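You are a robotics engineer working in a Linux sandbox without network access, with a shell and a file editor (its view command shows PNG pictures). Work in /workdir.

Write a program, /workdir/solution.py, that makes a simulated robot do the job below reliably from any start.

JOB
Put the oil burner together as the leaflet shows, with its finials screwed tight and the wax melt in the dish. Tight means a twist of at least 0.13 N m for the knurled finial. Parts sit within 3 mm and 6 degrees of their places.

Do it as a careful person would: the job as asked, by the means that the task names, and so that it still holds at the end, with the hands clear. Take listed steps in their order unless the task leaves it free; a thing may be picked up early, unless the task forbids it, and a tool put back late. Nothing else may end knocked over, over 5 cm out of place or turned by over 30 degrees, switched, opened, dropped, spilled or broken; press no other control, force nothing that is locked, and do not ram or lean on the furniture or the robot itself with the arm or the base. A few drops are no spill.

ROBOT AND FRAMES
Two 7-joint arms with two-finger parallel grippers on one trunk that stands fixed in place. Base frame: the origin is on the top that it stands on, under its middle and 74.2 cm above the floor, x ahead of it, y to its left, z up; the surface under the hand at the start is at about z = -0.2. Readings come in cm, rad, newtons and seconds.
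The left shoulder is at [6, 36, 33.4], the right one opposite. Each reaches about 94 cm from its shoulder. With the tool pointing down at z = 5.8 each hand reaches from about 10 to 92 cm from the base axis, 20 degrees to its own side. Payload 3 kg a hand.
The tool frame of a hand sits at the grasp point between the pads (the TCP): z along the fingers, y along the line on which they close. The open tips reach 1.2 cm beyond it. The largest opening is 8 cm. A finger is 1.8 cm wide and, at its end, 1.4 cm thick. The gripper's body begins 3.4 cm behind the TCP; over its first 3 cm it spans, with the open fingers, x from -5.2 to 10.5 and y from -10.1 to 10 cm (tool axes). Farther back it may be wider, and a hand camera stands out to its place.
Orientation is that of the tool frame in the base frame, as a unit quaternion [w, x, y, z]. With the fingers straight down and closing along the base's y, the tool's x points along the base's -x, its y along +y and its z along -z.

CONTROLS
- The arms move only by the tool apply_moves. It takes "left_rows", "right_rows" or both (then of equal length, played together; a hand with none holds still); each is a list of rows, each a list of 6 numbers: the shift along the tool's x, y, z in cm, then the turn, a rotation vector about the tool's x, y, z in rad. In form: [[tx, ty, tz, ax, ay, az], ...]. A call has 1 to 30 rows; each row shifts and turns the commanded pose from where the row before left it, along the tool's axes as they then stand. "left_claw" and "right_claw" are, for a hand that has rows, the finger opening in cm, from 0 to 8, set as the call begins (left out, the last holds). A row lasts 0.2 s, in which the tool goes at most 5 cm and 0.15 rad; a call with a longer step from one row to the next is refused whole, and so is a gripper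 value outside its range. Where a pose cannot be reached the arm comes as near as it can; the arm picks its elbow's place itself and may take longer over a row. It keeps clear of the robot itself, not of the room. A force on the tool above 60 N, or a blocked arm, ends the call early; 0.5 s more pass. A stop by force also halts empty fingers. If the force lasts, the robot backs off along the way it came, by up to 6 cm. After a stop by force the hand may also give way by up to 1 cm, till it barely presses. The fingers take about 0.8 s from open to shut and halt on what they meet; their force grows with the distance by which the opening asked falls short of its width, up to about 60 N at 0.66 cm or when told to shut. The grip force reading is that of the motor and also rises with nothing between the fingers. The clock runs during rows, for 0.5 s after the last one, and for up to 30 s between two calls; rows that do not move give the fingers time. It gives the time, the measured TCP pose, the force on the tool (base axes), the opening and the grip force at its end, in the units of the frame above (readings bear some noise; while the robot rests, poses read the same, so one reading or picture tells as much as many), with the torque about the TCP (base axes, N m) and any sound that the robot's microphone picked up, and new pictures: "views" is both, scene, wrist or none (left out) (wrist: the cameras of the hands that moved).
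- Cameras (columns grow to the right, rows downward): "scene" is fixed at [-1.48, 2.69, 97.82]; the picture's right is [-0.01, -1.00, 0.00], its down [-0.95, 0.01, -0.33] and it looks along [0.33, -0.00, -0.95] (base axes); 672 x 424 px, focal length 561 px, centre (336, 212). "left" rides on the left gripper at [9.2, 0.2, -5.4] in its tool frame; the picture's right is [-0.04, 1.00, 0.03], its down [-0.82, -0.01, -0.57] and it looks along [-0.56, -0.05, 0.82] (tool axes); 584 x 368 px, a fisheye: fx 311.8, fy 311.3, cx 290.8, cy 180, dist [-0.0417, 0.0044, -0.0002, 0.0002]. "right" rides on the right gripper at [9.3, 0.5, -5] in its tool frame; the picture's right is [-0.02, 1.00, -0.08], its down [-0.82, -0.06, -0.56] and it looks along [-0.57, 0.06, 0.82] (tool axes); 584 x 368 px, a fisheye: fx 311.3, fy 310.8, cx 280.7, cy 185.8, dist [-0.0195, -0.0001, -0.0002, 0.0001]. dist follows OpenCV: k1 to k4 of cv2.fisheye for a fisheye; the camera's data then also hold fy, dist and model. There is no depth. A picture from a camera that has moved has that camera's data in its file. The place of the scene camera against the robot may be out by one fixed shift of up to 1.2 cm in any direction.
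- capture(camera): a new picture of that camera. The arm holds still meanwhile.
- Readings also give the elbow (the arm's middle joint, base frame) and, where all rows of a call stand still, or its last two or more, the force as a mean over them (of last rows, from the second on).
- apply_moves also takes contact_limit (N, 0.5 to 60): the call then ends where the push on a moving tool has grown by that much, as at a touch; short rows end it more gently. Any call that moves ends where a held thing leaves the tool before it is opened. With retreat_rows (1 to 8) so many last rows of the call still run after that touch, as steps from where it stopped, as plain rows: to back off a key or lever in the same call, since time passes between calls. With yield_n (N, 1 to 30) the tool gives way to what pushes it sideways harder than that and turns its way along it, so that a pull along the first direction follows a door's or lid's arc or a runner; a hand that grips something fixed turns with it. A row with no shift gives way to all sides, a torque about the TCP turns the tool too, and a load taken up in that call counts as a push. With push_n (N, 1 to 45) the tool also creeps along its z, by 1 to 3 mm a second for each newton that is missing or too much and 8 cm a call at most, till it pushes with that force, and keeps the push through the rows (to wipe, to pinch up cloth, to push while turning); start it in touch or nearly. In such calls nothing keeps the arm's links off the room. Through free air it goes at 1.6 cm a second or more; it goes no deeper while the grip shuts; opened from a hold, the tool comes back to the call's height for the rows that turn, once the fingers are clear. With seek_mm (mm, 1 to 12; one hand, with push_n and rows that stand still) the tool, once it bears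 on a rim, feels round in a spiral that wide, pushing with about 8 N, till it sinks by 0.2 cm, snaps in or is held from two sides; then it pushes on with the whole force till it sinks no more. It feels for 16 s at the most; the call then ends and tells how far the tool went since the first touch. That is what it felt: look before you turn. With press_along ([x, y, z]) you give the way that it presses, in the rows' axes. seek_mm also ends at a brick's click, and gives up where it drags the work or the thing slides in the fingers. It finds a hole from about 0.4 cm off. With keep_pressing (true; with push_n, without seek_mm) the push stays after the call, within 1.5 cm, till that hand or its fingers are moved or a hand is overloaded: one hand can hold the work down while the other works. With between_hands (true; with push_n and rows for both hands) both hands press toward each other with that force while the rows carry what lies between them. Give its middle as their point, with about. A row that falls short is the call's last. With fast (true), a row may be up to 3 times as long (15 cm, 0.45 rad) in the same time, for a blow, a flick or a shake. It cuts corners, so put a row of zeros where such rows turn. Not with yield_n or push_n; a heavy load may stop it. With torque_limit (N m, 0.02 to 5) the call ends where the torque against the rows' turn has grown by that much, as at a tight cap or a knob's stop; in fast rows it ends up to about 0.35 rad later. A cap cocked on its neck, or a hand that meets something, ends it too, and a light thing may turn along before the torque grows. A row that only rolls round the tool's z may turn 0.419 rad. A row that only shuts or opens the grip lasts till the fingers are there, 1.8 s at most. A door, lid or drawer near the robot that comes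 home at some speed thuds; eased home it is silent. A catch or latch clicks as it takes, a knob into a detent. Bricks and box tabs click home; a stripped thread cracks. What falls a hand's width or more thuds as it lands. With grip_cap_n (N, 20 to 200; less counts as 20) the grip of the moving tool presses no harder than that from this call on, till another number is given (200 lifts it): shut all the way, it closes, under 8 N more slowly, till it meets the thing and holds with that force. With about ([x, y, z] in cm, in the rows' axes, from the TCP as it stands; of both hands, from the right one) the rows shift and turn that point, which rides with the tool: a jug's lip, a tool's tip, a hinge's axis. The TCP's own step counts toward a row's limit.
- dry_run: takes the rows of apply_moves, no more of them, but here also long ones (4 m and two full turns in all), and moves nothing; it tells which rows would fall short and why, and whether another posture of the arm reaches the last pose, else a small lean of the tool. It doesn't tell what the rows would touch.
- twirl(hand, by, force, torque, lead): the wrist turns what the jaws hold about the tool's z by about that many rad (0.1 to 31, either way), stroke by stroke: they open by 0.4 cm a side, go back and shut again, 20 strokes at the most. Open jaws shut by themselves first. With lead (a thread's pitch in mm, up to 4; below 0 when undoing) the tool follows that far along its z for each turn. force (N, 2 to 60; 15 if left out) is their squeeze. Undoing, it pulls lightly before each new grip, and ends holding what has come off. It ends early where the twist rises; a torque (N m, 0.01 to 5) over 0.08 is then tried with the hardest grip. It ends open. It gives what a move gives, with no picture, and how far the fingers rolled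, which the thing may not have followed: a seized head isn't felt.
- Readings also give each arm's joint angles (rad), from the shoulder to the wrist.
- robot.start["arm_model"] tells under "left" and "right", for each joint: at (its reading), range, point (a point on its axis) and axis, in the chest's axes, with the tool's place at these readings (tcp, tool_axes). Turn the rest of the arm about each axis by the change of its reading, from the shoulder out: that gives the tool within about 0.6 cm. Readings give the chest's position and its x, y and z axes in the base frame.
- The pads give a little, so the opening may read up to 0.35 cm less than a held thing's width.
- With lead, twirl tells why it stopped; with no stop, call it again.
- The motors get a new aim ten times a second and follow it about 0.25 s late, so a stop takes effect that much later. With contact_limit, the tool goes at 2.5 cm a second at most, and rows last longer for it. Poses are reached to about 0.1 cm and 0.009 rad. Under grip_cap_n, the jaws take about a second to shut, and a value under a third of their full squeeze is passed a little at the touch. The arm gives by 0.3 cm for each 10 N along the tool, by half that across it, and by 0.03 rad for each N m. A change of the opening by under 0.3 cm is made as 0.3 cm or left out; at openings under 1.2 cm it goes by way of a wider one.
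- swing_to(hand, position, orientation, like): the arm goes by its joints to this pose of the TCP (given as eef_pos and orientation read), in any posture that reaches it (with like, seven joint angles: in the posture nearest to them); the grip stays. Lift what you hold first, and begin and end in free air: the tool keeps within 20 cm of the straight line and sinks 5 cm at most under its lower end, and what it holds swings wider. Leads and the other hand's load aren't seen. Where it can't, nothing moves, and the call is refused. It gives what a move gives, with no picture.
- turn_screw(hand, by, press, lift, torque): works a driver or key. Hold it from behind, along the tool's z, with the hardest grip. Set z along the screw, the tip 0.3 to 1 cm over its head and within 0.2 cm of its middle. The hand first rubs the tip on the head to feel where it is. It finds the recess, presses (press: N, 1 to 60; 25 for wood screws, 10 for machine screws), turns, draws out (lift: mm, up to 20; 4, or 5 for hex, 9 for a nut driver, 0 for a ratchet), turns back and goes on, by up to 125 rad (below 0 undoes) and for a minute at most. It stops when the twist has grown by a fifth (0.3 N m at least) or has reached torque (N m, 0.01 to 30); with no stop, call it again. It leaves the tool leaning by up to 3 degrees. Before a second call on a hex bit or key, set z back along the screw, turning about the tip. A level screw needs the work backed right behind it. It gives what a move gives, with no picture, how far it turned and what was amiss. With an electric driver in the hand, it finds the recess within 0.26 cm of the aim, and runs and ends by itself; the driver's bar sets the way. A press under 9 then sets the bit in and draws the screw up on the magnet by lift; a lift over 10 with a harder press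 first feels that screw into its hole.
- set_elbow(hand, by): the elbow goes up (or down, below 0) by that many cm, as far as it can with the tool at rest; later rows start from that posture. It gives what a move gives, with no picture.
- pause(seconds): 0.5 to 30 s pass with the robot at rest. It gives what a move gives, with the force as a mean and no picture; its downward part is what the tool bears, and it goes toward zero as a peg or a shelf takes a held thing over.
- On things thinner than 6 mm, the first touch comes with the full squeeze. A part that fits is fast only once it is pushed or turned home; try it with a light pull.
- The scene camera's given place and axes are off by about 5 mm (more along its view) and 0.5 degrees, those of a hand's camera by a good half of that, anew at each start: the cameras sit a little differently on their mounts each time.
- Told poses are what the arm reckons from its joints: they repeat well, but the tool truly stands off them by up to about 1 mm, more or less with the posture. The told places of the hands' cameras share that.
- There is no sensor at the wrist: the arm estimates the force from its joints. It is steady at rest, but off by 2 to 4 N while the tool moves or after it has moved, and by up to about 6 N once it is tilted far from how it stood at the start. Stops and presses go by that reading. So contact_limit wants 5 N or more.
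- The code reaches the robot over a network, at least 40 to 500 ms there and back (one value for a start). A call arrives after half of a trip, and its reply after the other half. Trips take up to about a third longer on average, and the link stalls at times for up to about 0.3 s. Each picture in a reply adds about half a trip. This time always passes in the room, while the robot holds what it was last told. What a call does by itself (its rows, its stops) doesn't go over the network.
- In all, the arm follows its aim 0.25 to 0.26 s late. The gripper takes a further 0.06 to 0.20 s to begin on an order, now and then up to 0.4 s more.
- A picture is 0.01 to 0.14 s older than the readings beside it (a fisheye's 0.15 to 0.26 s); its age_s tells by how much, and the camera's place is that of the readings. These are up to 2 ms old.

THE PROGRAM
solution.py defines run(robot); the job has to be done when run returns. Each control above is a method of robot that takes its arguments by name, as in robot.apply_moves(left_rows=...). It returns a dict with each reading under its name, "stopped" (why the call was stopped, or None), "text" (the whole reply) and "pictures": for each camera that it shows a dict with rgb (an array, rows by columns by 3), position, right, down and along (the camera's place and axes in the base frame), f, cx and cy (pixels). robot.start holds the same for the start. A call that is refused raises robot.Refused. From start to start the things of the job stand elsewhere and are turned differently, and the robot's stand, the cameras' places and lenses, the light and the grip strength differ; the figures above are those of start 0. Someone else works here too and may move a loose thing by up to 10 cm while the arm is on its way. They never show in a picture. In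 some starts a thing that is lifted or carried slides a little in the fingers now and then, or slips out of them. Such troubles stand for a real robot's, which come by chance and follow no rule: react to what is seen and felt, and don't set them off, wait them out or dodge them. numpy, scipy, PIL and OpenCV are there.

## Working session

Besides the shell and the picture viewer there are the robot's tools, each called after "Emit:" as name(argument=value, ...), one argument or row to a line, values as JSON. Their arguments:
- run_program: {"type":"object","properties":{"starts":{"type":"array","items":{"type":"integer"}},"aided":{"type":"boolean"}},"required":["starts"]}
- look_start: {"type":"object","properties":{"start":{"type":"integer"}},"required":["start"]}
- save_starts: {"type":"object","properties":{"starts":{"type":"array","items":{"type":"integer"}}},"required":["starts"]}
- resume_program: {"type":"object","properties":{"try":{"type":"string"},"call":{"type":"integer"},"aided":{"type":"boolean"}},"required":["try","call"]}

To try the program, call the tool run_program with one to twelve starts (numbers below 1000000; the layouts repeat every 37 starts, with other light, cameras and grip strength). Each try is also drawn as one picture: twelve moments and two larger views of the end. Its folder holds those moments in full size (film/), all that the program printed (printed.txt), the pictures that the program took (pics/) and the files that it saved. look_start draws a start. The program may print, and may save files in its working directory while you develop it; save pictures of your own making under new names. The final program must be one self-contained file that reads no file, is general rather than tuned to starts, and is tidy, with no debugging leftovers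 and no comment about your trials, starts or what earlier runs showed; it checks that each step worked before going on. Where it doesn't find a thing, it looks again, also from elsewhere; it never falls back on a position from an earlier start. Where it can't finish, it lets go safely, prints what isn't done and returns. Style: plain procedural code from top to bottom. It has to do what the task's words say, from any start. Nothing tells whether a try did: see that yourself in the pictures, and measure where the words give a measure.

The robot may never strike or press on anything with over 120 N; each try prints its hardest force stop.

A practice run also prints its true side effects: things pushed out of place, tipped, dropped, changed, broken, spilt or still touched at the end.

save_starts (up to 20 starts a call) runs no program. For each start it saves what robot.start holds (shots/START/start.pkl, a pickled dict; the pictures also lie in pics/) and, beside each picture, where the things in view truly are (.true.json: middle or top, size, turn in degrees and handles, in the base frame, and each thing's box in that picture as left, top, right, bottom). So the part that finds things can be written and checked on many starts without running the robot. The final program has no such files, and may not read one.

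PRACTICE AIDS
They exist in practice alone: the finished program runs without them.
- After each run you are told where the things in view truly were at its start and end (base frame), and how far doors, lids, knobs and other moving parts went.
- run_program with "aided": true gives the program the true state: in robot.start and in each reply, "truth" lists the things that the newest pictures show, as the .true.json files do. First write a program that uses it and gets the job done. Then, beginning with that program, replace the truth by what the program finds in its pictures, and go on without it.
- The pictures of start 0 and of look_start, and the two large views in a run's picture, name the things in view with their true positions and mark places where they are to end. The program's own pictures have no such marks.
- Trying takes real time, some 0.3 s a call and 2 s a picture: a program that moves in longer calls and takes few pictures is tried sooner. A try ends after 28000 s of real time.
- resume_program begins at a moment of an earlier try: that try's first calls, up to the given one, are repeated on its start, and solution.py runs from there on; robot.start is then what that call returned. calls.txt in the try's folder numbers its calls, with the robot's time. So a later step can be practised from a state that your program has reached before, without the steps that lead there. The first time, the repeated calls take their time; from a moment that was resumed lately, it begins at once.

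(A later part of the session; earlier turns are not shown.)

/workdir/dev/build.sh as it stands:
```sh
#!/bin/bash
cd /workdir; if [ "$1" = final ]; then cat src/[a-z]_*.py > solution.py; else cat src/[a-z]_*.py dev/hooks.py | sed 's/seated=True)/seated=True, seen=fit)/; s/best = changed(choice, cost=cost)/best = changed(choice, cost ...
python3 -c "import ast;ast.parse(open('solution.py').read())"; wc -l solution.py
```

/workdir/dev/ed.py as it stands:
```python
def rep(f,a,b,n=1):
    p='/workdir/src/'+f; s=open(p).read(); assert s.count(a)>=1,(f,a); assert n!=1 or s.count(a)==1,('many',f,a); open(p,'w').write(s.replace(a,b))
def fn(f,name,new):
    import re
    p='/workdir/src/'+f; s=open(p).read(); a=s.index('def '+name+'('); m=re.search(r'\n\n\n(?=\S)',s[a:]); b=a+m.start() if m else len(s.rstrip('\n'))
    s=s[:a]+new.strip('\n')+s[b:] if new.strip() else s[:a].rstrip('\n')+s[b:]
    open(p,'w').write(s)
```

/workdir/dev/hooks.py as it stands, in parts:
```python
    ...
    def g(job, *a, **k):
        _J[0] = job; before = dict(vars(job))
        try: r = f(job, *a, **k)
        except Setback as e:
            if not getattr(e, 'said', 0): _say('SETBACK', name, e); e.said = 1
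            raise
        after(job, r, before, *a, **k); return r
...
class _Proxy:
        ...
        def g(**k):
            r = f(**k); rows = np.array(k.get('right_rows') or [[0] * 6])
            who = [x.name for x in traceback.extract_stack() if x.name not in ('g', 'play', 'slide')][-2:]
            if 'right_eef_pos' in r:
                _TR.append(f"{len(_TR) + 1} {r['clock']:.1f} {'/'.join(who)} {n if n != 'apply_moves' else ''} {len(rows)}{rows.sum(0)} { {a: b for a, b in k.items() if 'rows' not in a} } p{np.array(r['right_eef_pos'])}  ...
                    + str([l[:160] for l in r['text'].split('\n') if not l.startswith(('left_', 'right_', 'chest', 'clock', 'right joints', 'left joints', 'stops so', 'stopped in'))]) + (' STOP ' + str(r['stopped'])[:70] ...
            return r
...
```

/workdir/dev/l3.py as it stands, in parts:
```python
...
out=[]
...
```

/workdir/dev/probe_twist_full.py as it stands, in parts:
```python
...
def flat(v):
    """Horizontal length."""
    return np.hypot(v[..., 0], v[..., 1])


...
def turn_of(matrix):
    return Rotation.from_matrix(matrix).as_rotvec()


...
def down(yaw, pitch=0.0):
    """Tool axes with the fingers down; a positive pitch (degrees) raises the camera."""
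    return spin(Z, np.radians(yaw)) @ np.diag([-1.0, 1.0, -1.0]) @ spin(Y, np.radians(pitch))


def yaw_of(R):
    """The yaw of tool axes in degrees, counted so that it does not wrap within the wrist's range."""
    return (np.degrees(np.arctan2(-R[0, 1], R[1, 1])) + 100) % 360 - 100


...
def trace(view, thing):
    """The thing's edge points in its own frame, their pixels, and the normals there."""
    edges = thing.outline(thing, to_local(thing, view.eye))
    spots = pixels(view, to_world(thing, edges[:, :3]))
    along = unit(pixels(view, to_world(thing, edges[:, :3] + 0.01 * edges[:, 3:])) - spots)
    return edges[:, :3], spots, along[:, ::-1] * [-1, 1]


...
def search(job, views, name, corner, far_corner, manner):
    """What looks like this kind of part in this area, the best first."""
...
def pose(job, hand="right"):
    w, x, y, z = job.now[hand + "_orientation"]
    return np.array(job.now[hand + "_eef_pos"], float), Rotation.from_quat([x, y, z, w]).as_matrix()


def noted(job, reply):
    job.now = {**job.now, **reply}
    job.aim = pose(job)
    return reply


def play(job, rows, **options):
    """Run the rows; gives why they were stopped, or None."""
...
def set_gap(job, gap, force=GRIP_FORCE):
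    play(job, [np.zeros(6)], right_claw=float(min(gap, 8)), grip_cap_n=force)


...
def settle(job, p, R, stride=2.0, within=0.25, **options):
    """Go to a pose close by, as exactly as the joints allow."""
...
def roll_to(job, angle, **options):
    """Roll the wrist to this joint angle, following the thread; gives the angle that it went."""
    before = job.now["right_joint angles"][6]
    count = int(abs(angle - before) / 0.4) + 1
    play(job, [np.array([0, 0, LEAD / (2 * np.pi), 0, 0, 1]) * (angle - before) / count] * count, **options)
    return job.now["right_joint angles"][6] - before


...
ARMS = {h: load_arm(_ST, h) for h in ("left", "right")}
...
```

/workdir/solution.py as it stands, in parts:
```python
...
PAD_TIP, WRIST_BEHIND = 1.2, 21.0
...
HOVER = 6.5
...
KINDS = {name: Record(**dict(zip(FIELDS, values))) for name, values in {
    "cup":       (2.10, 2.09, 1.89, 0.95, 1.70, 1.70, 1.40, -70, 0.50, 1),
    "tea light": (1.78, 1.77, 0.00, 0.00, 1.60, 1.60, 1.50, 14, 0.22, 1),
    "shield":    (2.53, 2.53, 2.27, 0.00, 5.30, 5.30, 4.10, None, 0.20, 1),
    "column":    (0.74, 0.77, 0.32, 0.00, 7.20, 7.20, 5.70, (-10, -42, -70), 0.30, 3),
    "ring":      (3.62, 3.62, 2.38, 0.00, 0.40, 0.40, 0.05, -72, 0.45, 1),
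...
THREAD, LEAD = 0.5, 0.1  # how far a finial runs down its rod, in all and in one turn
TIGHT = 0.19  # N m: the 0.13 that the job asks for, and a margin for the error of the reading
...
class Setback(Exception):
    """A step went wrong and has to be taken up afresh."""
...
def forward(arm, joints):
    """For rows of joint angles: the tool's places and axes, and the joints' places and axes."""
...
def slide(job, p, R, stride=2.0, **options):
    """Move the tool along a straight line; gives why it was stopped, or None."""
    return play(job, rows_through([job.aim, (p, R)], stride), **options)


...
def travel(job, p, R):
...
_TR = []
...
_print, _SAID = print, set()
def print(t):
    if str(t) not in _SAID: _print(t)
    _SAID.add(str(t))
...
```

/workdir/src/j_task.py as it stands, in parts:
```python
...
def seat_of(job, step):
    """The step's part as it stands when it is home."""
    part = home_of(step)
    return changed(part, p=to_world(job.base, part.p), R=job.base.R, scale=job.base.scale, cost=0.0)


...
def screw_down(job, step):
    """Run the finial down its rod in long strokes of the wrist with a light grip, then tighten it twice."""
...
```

```bash
cd /workdir/dev; ./build.sh final; grep "^_ST = \|^ARMS = " probe_twist_full.py > arms.py; cat > probe_lag.py <<'E'


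def run(robot):
    job = Record(robot=robot, now={}, arms=ARMS, mount=np.zeros(6), held=None)
    noted(job, robot.start)
    p = pose(job)[0] + 0.1 * Z
    print(job.now['right_orientation'], job.now['right_joint angles'])
    def ang():
        play(job, [np.zeros(6)], views="wrist")
        return ([t['yaw'] for t in job.now['truth'] if 'finial' in t['name'] and flat(t['centre'] - p) < 1] + [np.nan])[0]
    def stroke(n, R0, k0, out):
        for k in range(n):
            play(job, [[0, 0, 0, 0, 0, 0.045]])
            out.append(f"{1000 * (0.045 * (k0 + k + 1) - turn_of(R0.T @ pose(job)[1])[2]):.0f}:{100 * job.now['right_moment'][2]:.0f}")
    for rep in range(4):
        a = ang(); out = []
        settle(job, p, down(yaw_of(pose(job)[1])))
        R0 = pose(job)[1]
        stroke(6, R0, 0, out)
        set_gap(job, 0, force=200); out.append('|')
        stroke(16, R0, 6, out)
        set_gap(job, 2.8); out.append(f"| {1000 * (0.045 * 22 - turn_of(R0.T @ pose(job)[1])[2]):.0f}:{100 * job.now['right_moment'][2]:.0f}")
        stroke(3, R0, 22, out)
        print(f"{(a - ang() + 180) % 360 - 180:.0f}deg", *out)
        roll_to(job, -3.3); set_gap(job, 0, force=20); roll_to(job, 1.7); set_gap(job, 2.8); roll_to(job, -1.8)
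E
cat arms.py probe_lag.py >> ../solution.py; sed -n 683,686p ../runs/043_start133/calls.txt | cut -c1-150
```

```text
1712 solution.py
683 1255.1 s apply_moves
684 1256.9 s apply_moves
685 1258.2 s apply_moves
686 1259.0 s dry_run
```

Emit:
resume_program(
  try="043_start133",
  call=684,
  aided=true,
)

```text
start 133: the program ran to its end; ended at 1466 s after 140 calls; force stops 0; side effects: none; picture: runs/044_start133/film.png
truly, at the start (base frame, cm): candle cup middle [32.2, -16.3, 0.8], turned -53.0 degrees; pink tea light middle [20.3, -15.6, -0.1], turned 120.0 degrees; glass wind shield middle [41.9, -13.6, 2.5], turned -92.0 degrees; brass dish ring middle [38.4, 14.7, 1.1], turned 98.0 degrees; wooden column middle [27.7, 8.8, 3.5], turned -93.0 degrees; wooden column middle [26.4, 15.5, 3.5], turned 48.0 degrees; wooden column middle [26.6, 19.6, 3.5], turned -130.0 degrees; ceramic dish middle [40.0, -43.5, 0.1], turned -54.0 degrees; lavender wax melt middle [37.6, -21.1, 0.8], turned -133.0 degrees; knurled finial middle [54.0, -28.6, 0.1], turned -10.0 degrees; knurled finial middle [20.7, -35.5, 0.1], turned -51.0 degrees; knurled finial middle [27.8, -30.8, 1.0], turned 32.0 degrees; sealed water bottle middle [66.6, 27.7, 9.8], turned -1.0 degrees; oil burner leaflet middle [63.5, -3.5, 12.3], turned -86.0 degrees; blue t-shirt middle [43.1, 43.1, 1.9], its own corners (two of the hem, then the upper outer ends) [[36.7, 44.5, -0.8], [40.1, 35.9, -0.8], [43.3, 33.4, -0.8], [38.1, 51.0, -0.8]], the middle of its top edge [53.1, 41.6, -0.7], 20% lying open; green work board middle [34.7, -4.5, 0.2], turned -86.0 degrees
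truly, at the end (base frame, cm): candle cup middle [31.4, -4.6, 2.3], turned -30.0 degrees; pink tea light middle [31.5, -4.6, 3.3], turned 113.0 degrees; glass wind shield middle [31.5, -4.6, 4.0], turned -99.0 degrees; brass dish ring middle [30.9, -5.5, 8.7], turned 153.0 degrees; wooden column middle [35.8, -4.4, 5.0], turned 158.0 degrees; wooden column middle [28.9, -0.9, 5.0], turned 89.0 degrees; wooden column middle [29.4, -8.6, 5.0], turned -95.0 degrees; ceramic dish middle [40.0, -43.5, 0.1], turned -54.0 degrees; lavender wax melt middle [37.7, -21.1, 0.8], turned -133.0 degrees; knurled finial middle [35.8, -4.4, 9.9], turned 6.0 degrees; knurled finial middle [44.7, -15.5, 1.0], turned 17.0 degrees; knurled finial middle [29.0, -1.0, 9.9], turned 0.0 degrees; oil burner leaflet middle [63.5, -3.5, 12.3], turned -86.0 degrees; marble burner base middle [31.4, -4.7, 4.9], turned -87.0 degrees; green work board middle [34.7, -4.5, 0.2], turned -86.0 degrees
truly, parts that move: clothes peg jaw turns from 0 (shut) to 21 (open) degrees: -0 at the start, -0 to -0 on the way, -0 at the end
[-0.217, -0.001, 0.976, -0.001] [0.136, 0.047, 0.354, 1.957, 0.183, 1.534, 0.447]
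nandeg -1:14 -2:27 1:13 -2:15 -1:20 -3:24 | -2:32 0:26 -2:27 -2:26 -4:33 -0:22 -4:16 -7:27 -6:25 -3:22 -3:7 -2:10 -1:2 -2:-5 -4:-9 -0:-9 | 3:-7 -3:-6 -1:3 -3:1
nandeg 3:12 -1:13 -1:14 0:18 1:12 1:12 | -1:6 3:7 1:14 -1:25 -0:27 -1:18 -3:16 -7:17 2:8 -4:11 2:6 3:-1 -0:-7 1:11 -1:14 -2:16 | -2:16 1:11 -3:11 -3:20
nandeg -3:14 -1:23 -4:19 -5:4 -1:14 -2:8 | -2:34 -6:13 -6:34 -2:20 -2:5 1:6 -2:11 -1:23 -5:15 0:17 -4:7 -0:7 -5:14 -7:11 1:10 -1:14 | -1:15 -0:13 -1:5 -5:4
nandeg -4:13 1:6 -4:17 -5:16 -6:32 -3:26 | 3:23 2:5 -2:1 -1:6 -5:1 -5:1 -7:-2 -3:-1 -2:7 -5:12 1:19 -2:16 -4:4 -6:6 1:-3 0:-8 | 0:-8 1:-3 2:5 -1:3
```

```bash
cd /workdir/dev; ./build.sh final; python3 - <<'E'
s=open('probe_lag.py').read()
s=s.replace("R0.T @ pose(job)[1]","R0.T @ RR()").replace("R0 = pose(job)[1]","R0 = RR()").replace("    def ang():","    def RR(): return forward(ARMS['right'], job.now['right_joint angles'])[1][0]\n    def ang():")
open('probe_lag.py','w').write(s)
E
cat arms.py probe_lag.py >> ../solution.py; grep -E " 141[3-9]\.[0-9] s" ../runs/043_start133/calls.txt | cut -c1-150
```

```text
1712 solution.py
761 1413.7 s apply_moves
762 1416.5 s apply_moves
763 1417.8 s apply_moves
764 1419.2 s apply_moves
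```

Emit:
resume_program(
  try="043_start133",
  call=762,
  aided=true,
)

```text
start 133: the program ran to its end; ended at 1622 s after 140 calls; force stops 0; side effects: the hand isn't clear of ob column2; picture: runs/045_start133/film.png
truly, at the start (base frame, cm): candle cup middle [32.2, -16.3, 0.8], turned -53.0 degrees; pink tea light middle [20.3, -15.6, -0.1], turned 120.0 degrees; glass wind shield middle [41.9, -13.6, 2.5], turned -92.0 degrees; brass dish ring middle [38.4, 14.7, 1.1], turned 98.0 degrees; wooden column middle [27.7, 8.8, 3.5], turned -93.0 degrees; wooden column middle [26.4, 15.5, 3.5], turned 48.0 degrees; wooden column middle [26.6, 19.6, 3.5], turned -130.0 degrees; ceramic dish middle [40.0, -43.5, 0.1], turned -54.0 degrees; lavender wax melt middle [37.6, -21.1, 0.8], turned -133.0 degrees; knurled finial middle [54.0, -28.6, 0.1], turned -10.0 degrees; knurled finial middle [20.7, -35.5, 0.1], turned -51.0 degrees; knurled finial middle [27.8, -30.8, 1.0], turned 32.0 degrees; sealed water bottle middle [66.6, 27.7, 9.8], turned -1.0 degrees; oil burner leaflet middle [63.5, -3.5, 12.3], turned -86.0 degrees; blue t-shirt middle [43.1, 43.1, 1.9], its own corners (two of the hem, then the upper outer ends) [[36.7, 44.5, -0.8], [40.1, 35.9, -0.8], [43.3, 33.4, -0.8], [38.1, 51.0, -0.8]], the middle of its top edge [53.1, 41.6, -0.7], 20% lying open; green work board middle [34.7, -4.5, 0.2], turned -86.0 degrees
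truly, at the end (base frame, cm): candle cup middle [31.4, -4.6, 2.3], turned -30.0 degrees; pink tea light middle [31.4, -4.6, 3.3], turned 113.0 degrees; glass wind shield middle [31.4, -4.6, 4.0], turned -99.0 degrees; brass dish ring middle [31.0, -5.5, 8.7], turned 153.0 degrees; wooden column middle [35.8, -4.4, 5.0], turned 158.0 degrees; wooden column middle [28.9, -0.9, 5.0], turned 89.0 degrees; wooden column middle [29.4, -8.6, 5.0], turned -95.0 degrees; ceramic dish middle [40.0, -43.5, 0.1], turned -54.0 degrees; lavender wax melt middle [37.7, -21.0, 0.8], turned -133.0 degrees; knurled finial middle [35.8, -4.4, 9.9], turned 6.0 degrees; knurled finial middle [29.4, -8.6, 9.9], turned -67.0 degrees; knurled finial middle [29.0, -0.9, 9.9], turned 0.0 degrees; marble burner base middle [31.4, -4.6, 4.9], turned -87.0 degrees; green work board middle [34.7, -4.4, 0.2], turned -86.0 degrees; oil burner leaflet middle [63.5, -3.5, 12.3], turned -86.0 degrees
truly, parts that move: clothes peg jaw turns from 0 (shut) to 21 (open) degrees: -0 at the start, -0 to -0 on the way, -0 at the end
[0.001, 0.971, -0.24, 0.0] [0.459, -0.016, 0.408, 2.847, 0.017, 0.311, -1.805]
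44deg -4:24 -4:25 -6:31 -7:29 -6:28 -5:30 | -4:12 -10:12 -3:6 -2:-4 -4:-7 -8:-8 -3:1 -7:7 -1:19 -7:16 -7:4 -8:4 -3:-5 -3:-9 -3:-1 -6:-9 | -5:-9 -2:-6 -4:5 -2:11
4deg -3:16 -7:14 -6:17 -5:14 -5:2 -5:4 | 5:28 6:41 2:40 3:35 -1:31 -1:26 2:14 0:10 -4:18 -10:16 -4:23 -10:22 -3:28 4:39 5:44 3:46 | -1:8 -4:24 -8:16 0:26
3deg -7:17 -4:7 -1:14 -5:5 -4:10 -6:9 | -0:47 1:27 1:45 4:47 1:32 -1:43 2:32 1:33 -4:33 -1:32 -7:18 -5:18 -4:4 -9:0 -6:15 4:20 | -10:6 -1:6 -7:14 -6:5
3deg 1:13 -1:18 -3:4 -2:8 2:8 -2:3 | 11:38 12:33 4:37 7:25 1:21 6:26 5:20 3:31 -1:15 2:21 1:15 -4:21 -4:26 -6:27 -2:20 -9:6 | -7:15 -8:10 -5:13 -4:13
```

```bash
cd /workdir; grep -h "twirl" runs/030_start*/trace.txt | sed -n 1,4p | cut -c1-600; sed -n '/^def screw_down/,/^# ---/p' runs/030_start157/solution.py 2>/dev/null || ls runs | grep 030_
```

```text
257 654.9 screw_down/tighten twirl 1[0 0 0 0 0 0] {'hand': 'right', 'by': 4, 'force': 40, 'torque': 0.27, 'lead': 1.0} p[35.84 -4.36 10.42] q[-1.21 -0.3   2.12  2.58  0.59  0.47 -1.37] F[-0.7  0.9  0.2] M[-0.13 -0.05  0.18] g3.07 ['fingers rolled: 0.384', 'strokes: 2', 'stopped: the twist at the wrist rose to the torque asked for'] STOP the twist at the wrist rose to the torque asked for
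261 672.8 screw_down/tighten twirl 1[0 0 0 0 0 0] {'hand': 'right', 'by': 0.6, 'force': 40, 'torque': 0.32, 'lead': 1.0} p[35.82 -4.38 10.42] q[-1.18 -0.32  2.09  2.58  0.64  0.48 -1.3 ] F[-0.8 -0.1  0.2] M[-0.07 -0.06  0.03] g3.07 ['fingers rolled: 0.332', 'strokes: 2', 'stopped: the twist at the wrist rose to the torque asked for'] STOP the twist at the wrist rose to the torque asked for
308 787.6 screw_down/tighten twirl 1[0 0 0 0 0 0] {'hand': 'right', 'by': 4, 'force': 40, 'torque': 0.27, 'lead': 1.0} p[28.85 -0.89 10.31] q[-0.63 -0.77  1.78  2.56  1.19  0.83  1.64] F[-2.1 -0.2 -0.1] M[ 0.   -0.24  0.13] g2.99 ['fingers rolled: 3.997', 'strokes: 2']
312 812.1 screw_down/tighten twirl 1[0 0 0 0 0 0] {'hand': 'right', 'by': 4, 'force': 40, 'torque': 0.27, 'lead': 1.0} p[28.9  -0.94 10.39] q[-0.86 -0.34  1.98  2.62  0.7   0.5  -0.66] F[-1.3 -0.6  0.5] M[ 0.   -0.1   0.27] g2.99 ['fingers rolled: 3.997', 'strokes: 3']
030_start133
030_start134
030_start135
030_start136
030_start137
030_start138
030_start139
030_start140
030_start141
030_start142
030_start143
030_start144
```

```bash
cd /workdir; cat > dev/thr.py <<'E'
import re,glob,collections
res=collections.defaultdict(list)
for f in sorted(glob.glob('/workdir/runs/0[23]*/trace.txt')):
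    run=f.split('/')[-2]
    if int(run[:3])<22 or int(run[:3])>30: continue
    st=int(run.split('start')[1]); tot=0; q=None; out=[]; inn=False
    for l in open(f):
        m=re.search(r' q\[(.*?)\]',l)
        if not m: continue
        q7=float(m.group(1).split()[6]); g=float(re.search(r' g([\d.]+)',l).group(1))
        if 'twirl' in l and 'rolled' in l: tot+=float(re.search(r'rolled: ([-\d.]+)',l).group(1))
        elif 'torque_limit' in l:
            ask=float(re.search(r'\d+\[([^\]]*)\]',l).group(1).split()[5])
            tot+= ask if 'STOP' not in l else q7-q
        elif tot and ('see_seat' in l): out.append(round(tot)); tot=0
        q=q7
    res[st%37].append((st,out))
for k in sorted(res): print(k,res[k])
E
python3 dev/thr.py | cut -c1-150
```

```text
0 [(37, [37, 38, 35]), (111, [38, 34, 34])]
1 [(1, [43, 43, 43]), (112, [43, 42, 43])]
2 [(39, [41, 41, 36]), (113, [35, 36, 35])]
3 [(3, [36, 36, 36]), (40, [35, 35, 36]), (114, [35, 36, 35])]
4 [(41, []), (41, [41, 37]), (115, [39, 39, 39]), (41, [38, 38, 41])]
5 [(5, [34, 38, 33]), (116, [34, 34, 34])]
6 [(6, [38, 37, 37]), (117, [38, 37, 38])]
7 [(7, [37, 36, 36]), (118, [36, 36, 36])]
8 [(8, [45, 45, 45]), (119, [45, 46, 46])]
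9 [(9, [36, 35, 34]), (120, [36, 38, 32])]
10 [(47, [37, 38, 38]), (121, [37, 36, 38])]
11 [(11, [43, 43]), (48, [43, 42, 44]), (122, [42, 43, 43])]
12 [(12, [45, 45, 45]), (123, [45, 45, 45])]
13 [(50, [45, 45, 45]), (50, [45, 45, 45]), (124, [45, 45, 45])]
14 [(14, [41, 41, 41]), (125, [41, 41, 41])]
15 [(126, [36, 36, 36])]
16 [(53, [45, 47, 45]), (127, [45, 46, 45])]
17 [(54, [37, 36, 38]), (128, [37, 35, 37])]
18 [(55, [36, 34]), (92, [34, 38, 33]), (129, [34, 38, 36])]
19 [(19, [39, 39, 39]), (130, [38, 39, 38])]
20 [(131, [])]
21 [(21, [38, 35, 35]), (132, [35, 35, 35])]
22 [(22, [37, 37, 35]), (133, [33, 32, 33])]
23 [(23, [38, 39, 40]), (134, [39, 38, 40])]
24 [(24, [37, 35, 36]), (135, [37, 36, 37])]
25 [(25, [38, 36, 37]), (136, [38, 38, 38])]
26 [(26, [45, 46, 46]), (137, [47, 46, 46])]
27 [(27, [42, 42, 42]), (138, [42, 41, 41])]
28 [(28, [43, 40, 43]), (139, [41, 41, 42])]
29 [(29, [44, 43, 44]), (140, [44, 44, 44])]
30 [(30, []), (67, [40, 40, 40]), (141, [41, 41, 41])]
31 [(31, [43, 42, 41]), (31, [42, 42, 42]), (142, [42, 42, 42])]
32 [(32, [38, 38, 38]), (143, [38, 37, 37])]
33 [(33, [42, 40, 41]), (144, [41, 40, 40])]
34 [(34, [36, 38, 36])]
35 [(35, []), (35, [41, 42, 43]), (72, [41, 41, 42])]
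36 [(36, []), (36, [36, 36, 36]), (73, []), (73, [])]
```

```bash
cd /workdir/dev; cat > /tmp/e.py <<'E'
import sys; sys.path.insert(0,'/workdir/dev')
from ed import *
fn('j_task.py','tighten','''def tighten(job, p):
    """Turn the finial on with a firm grip till it is clearly tight or the pads slip; gives the twist that it bore.

    The open fingers stand at p. Single readings scatter and are biased, so a running mean is set against
    the mean of an idle stroke.
    """
    def nudge():
        play(job, [[0, 0, 0, 0, 0, 0.045]])
        return job.now["right_moment"][2]

    opening = job.now["right_finger_gap"]
    idle = np.mean([nudge() for _ in range(10)])
    settle(job, p, down(yaw_of(pose(job)[1])))
    set_gap(job, 0, force=200)
    moments, twist = [nudge() for _ in range(4)], 0.0
    while twist < 2 * TIGHT and len(moments) < 20:
        moments.append(nudge())
        twist = max(twist, np.mean(moments[-5:]) - idle)
    set_gap(job, opening)
    return twist
''')
fn('j_task.py','screw_down','''def screw_down(job, step):
    """Run the finial down the whole free end of its rod with a grip that slips at the seat, then tighten it."""
    _, _, meets, home = step
    width = 2 * KINDS["finial"].radius * job.base.scale
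    first, last = job.arms["right"].range[6] + [0.35, -0.35]
    p, R = seat_of(job, step).p + (PAD_TIP + 0.4) * Z, down(yaw_of(pose(job)[1]))
    travel(job, p + 3 * Z, R)
    set_gap(job, width + 0.9)
    settle(job, p, R, 0.4, contact_limit=8)
    for _ in range(round(2 * np.pi * (meets - home) / LEAD / (last - first))):
        roll_to(job, first)
        settle(job, p, down(yaw_of(pose(job)[1])))
        set_gap(job, 0, force=20)
        if abs(job.now["right_finger_gap"] - width) > 0.4:
            raise Setback("the finial is not on its rod")
        roll_to(job, last)
        set_gap(job, width + 0.9)
    twists = []
    for _ in range(8):
        roll_to(job, first + 1.5)
        twists.append(tighten(job, p))
        if twists[-1] >= 2 * TIGHT or sum(twist >= TIGHT for twist in twists) == 2:
            slide(job, p + HOVER * Z, job.aim[1], 1.5)
            return
    raise Setback("the finial does not come tight")
''')
fn('j_task.py','roll_to','''def roll_to(job, angle):
    """Roll the wrist to this joint angle, following the thread."""
    by = angle - job.now["right_joint angles"][6]
    count = int(abs(by) / 0.4) + 1
    play(job, [np.array([0, 0, LEAD / (2 * np.pi), 0, 0, 1]) * by / count] * count)
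''')
E
python3 /tmp/e.py; grep -n "THREAD" ../src/*.py | cut -c1-160; cat > stress.py <<'E'

# ---- DEV stress test of the thread
_tighten = tighten
def _yaw(job, p):
    play(job, [np.zeros(6)], views="wrist")
    return ([t['yaw'] for t in job.now['truth'] if 'finial' in t['name'] and flat(t['centre'] - p) < 1] + [np.nan])[0]
_OUT = []
def tighten(job, p):
    a = _yaw(job, p); n = len(_TR); t = _tighten(job, p)
    _OUT.append(f"{t:.2f}x{len(_TR) - n - 13}/{(a - _yaw(job, p) + 180) % 360 - 180:.0f}")
    return t
_do_step = do_step
def do_step(job, step):
    n = len(_TR); _do_step(job, step)
    if _OUT: _print(' '.join(_OUT), [l[-90:] for l in _TR[n:] if 'heard' in l]); _OUT.clear()
E
./build.sh; cat stress.py >> ../solution.py
```

```text
../src/a_head.py:63:THREAD, LEAD = 0.5, 0.1  # how far a finial runs down its rod, in all and in one turn
../src/j_task.py:321:    short = THREAD * (name == "finial")
../src/j_task.py:474:    part = see_seat(job, step, THREAD * (name == "finial")) if missing(job, name) else None
1794 solution.py
```

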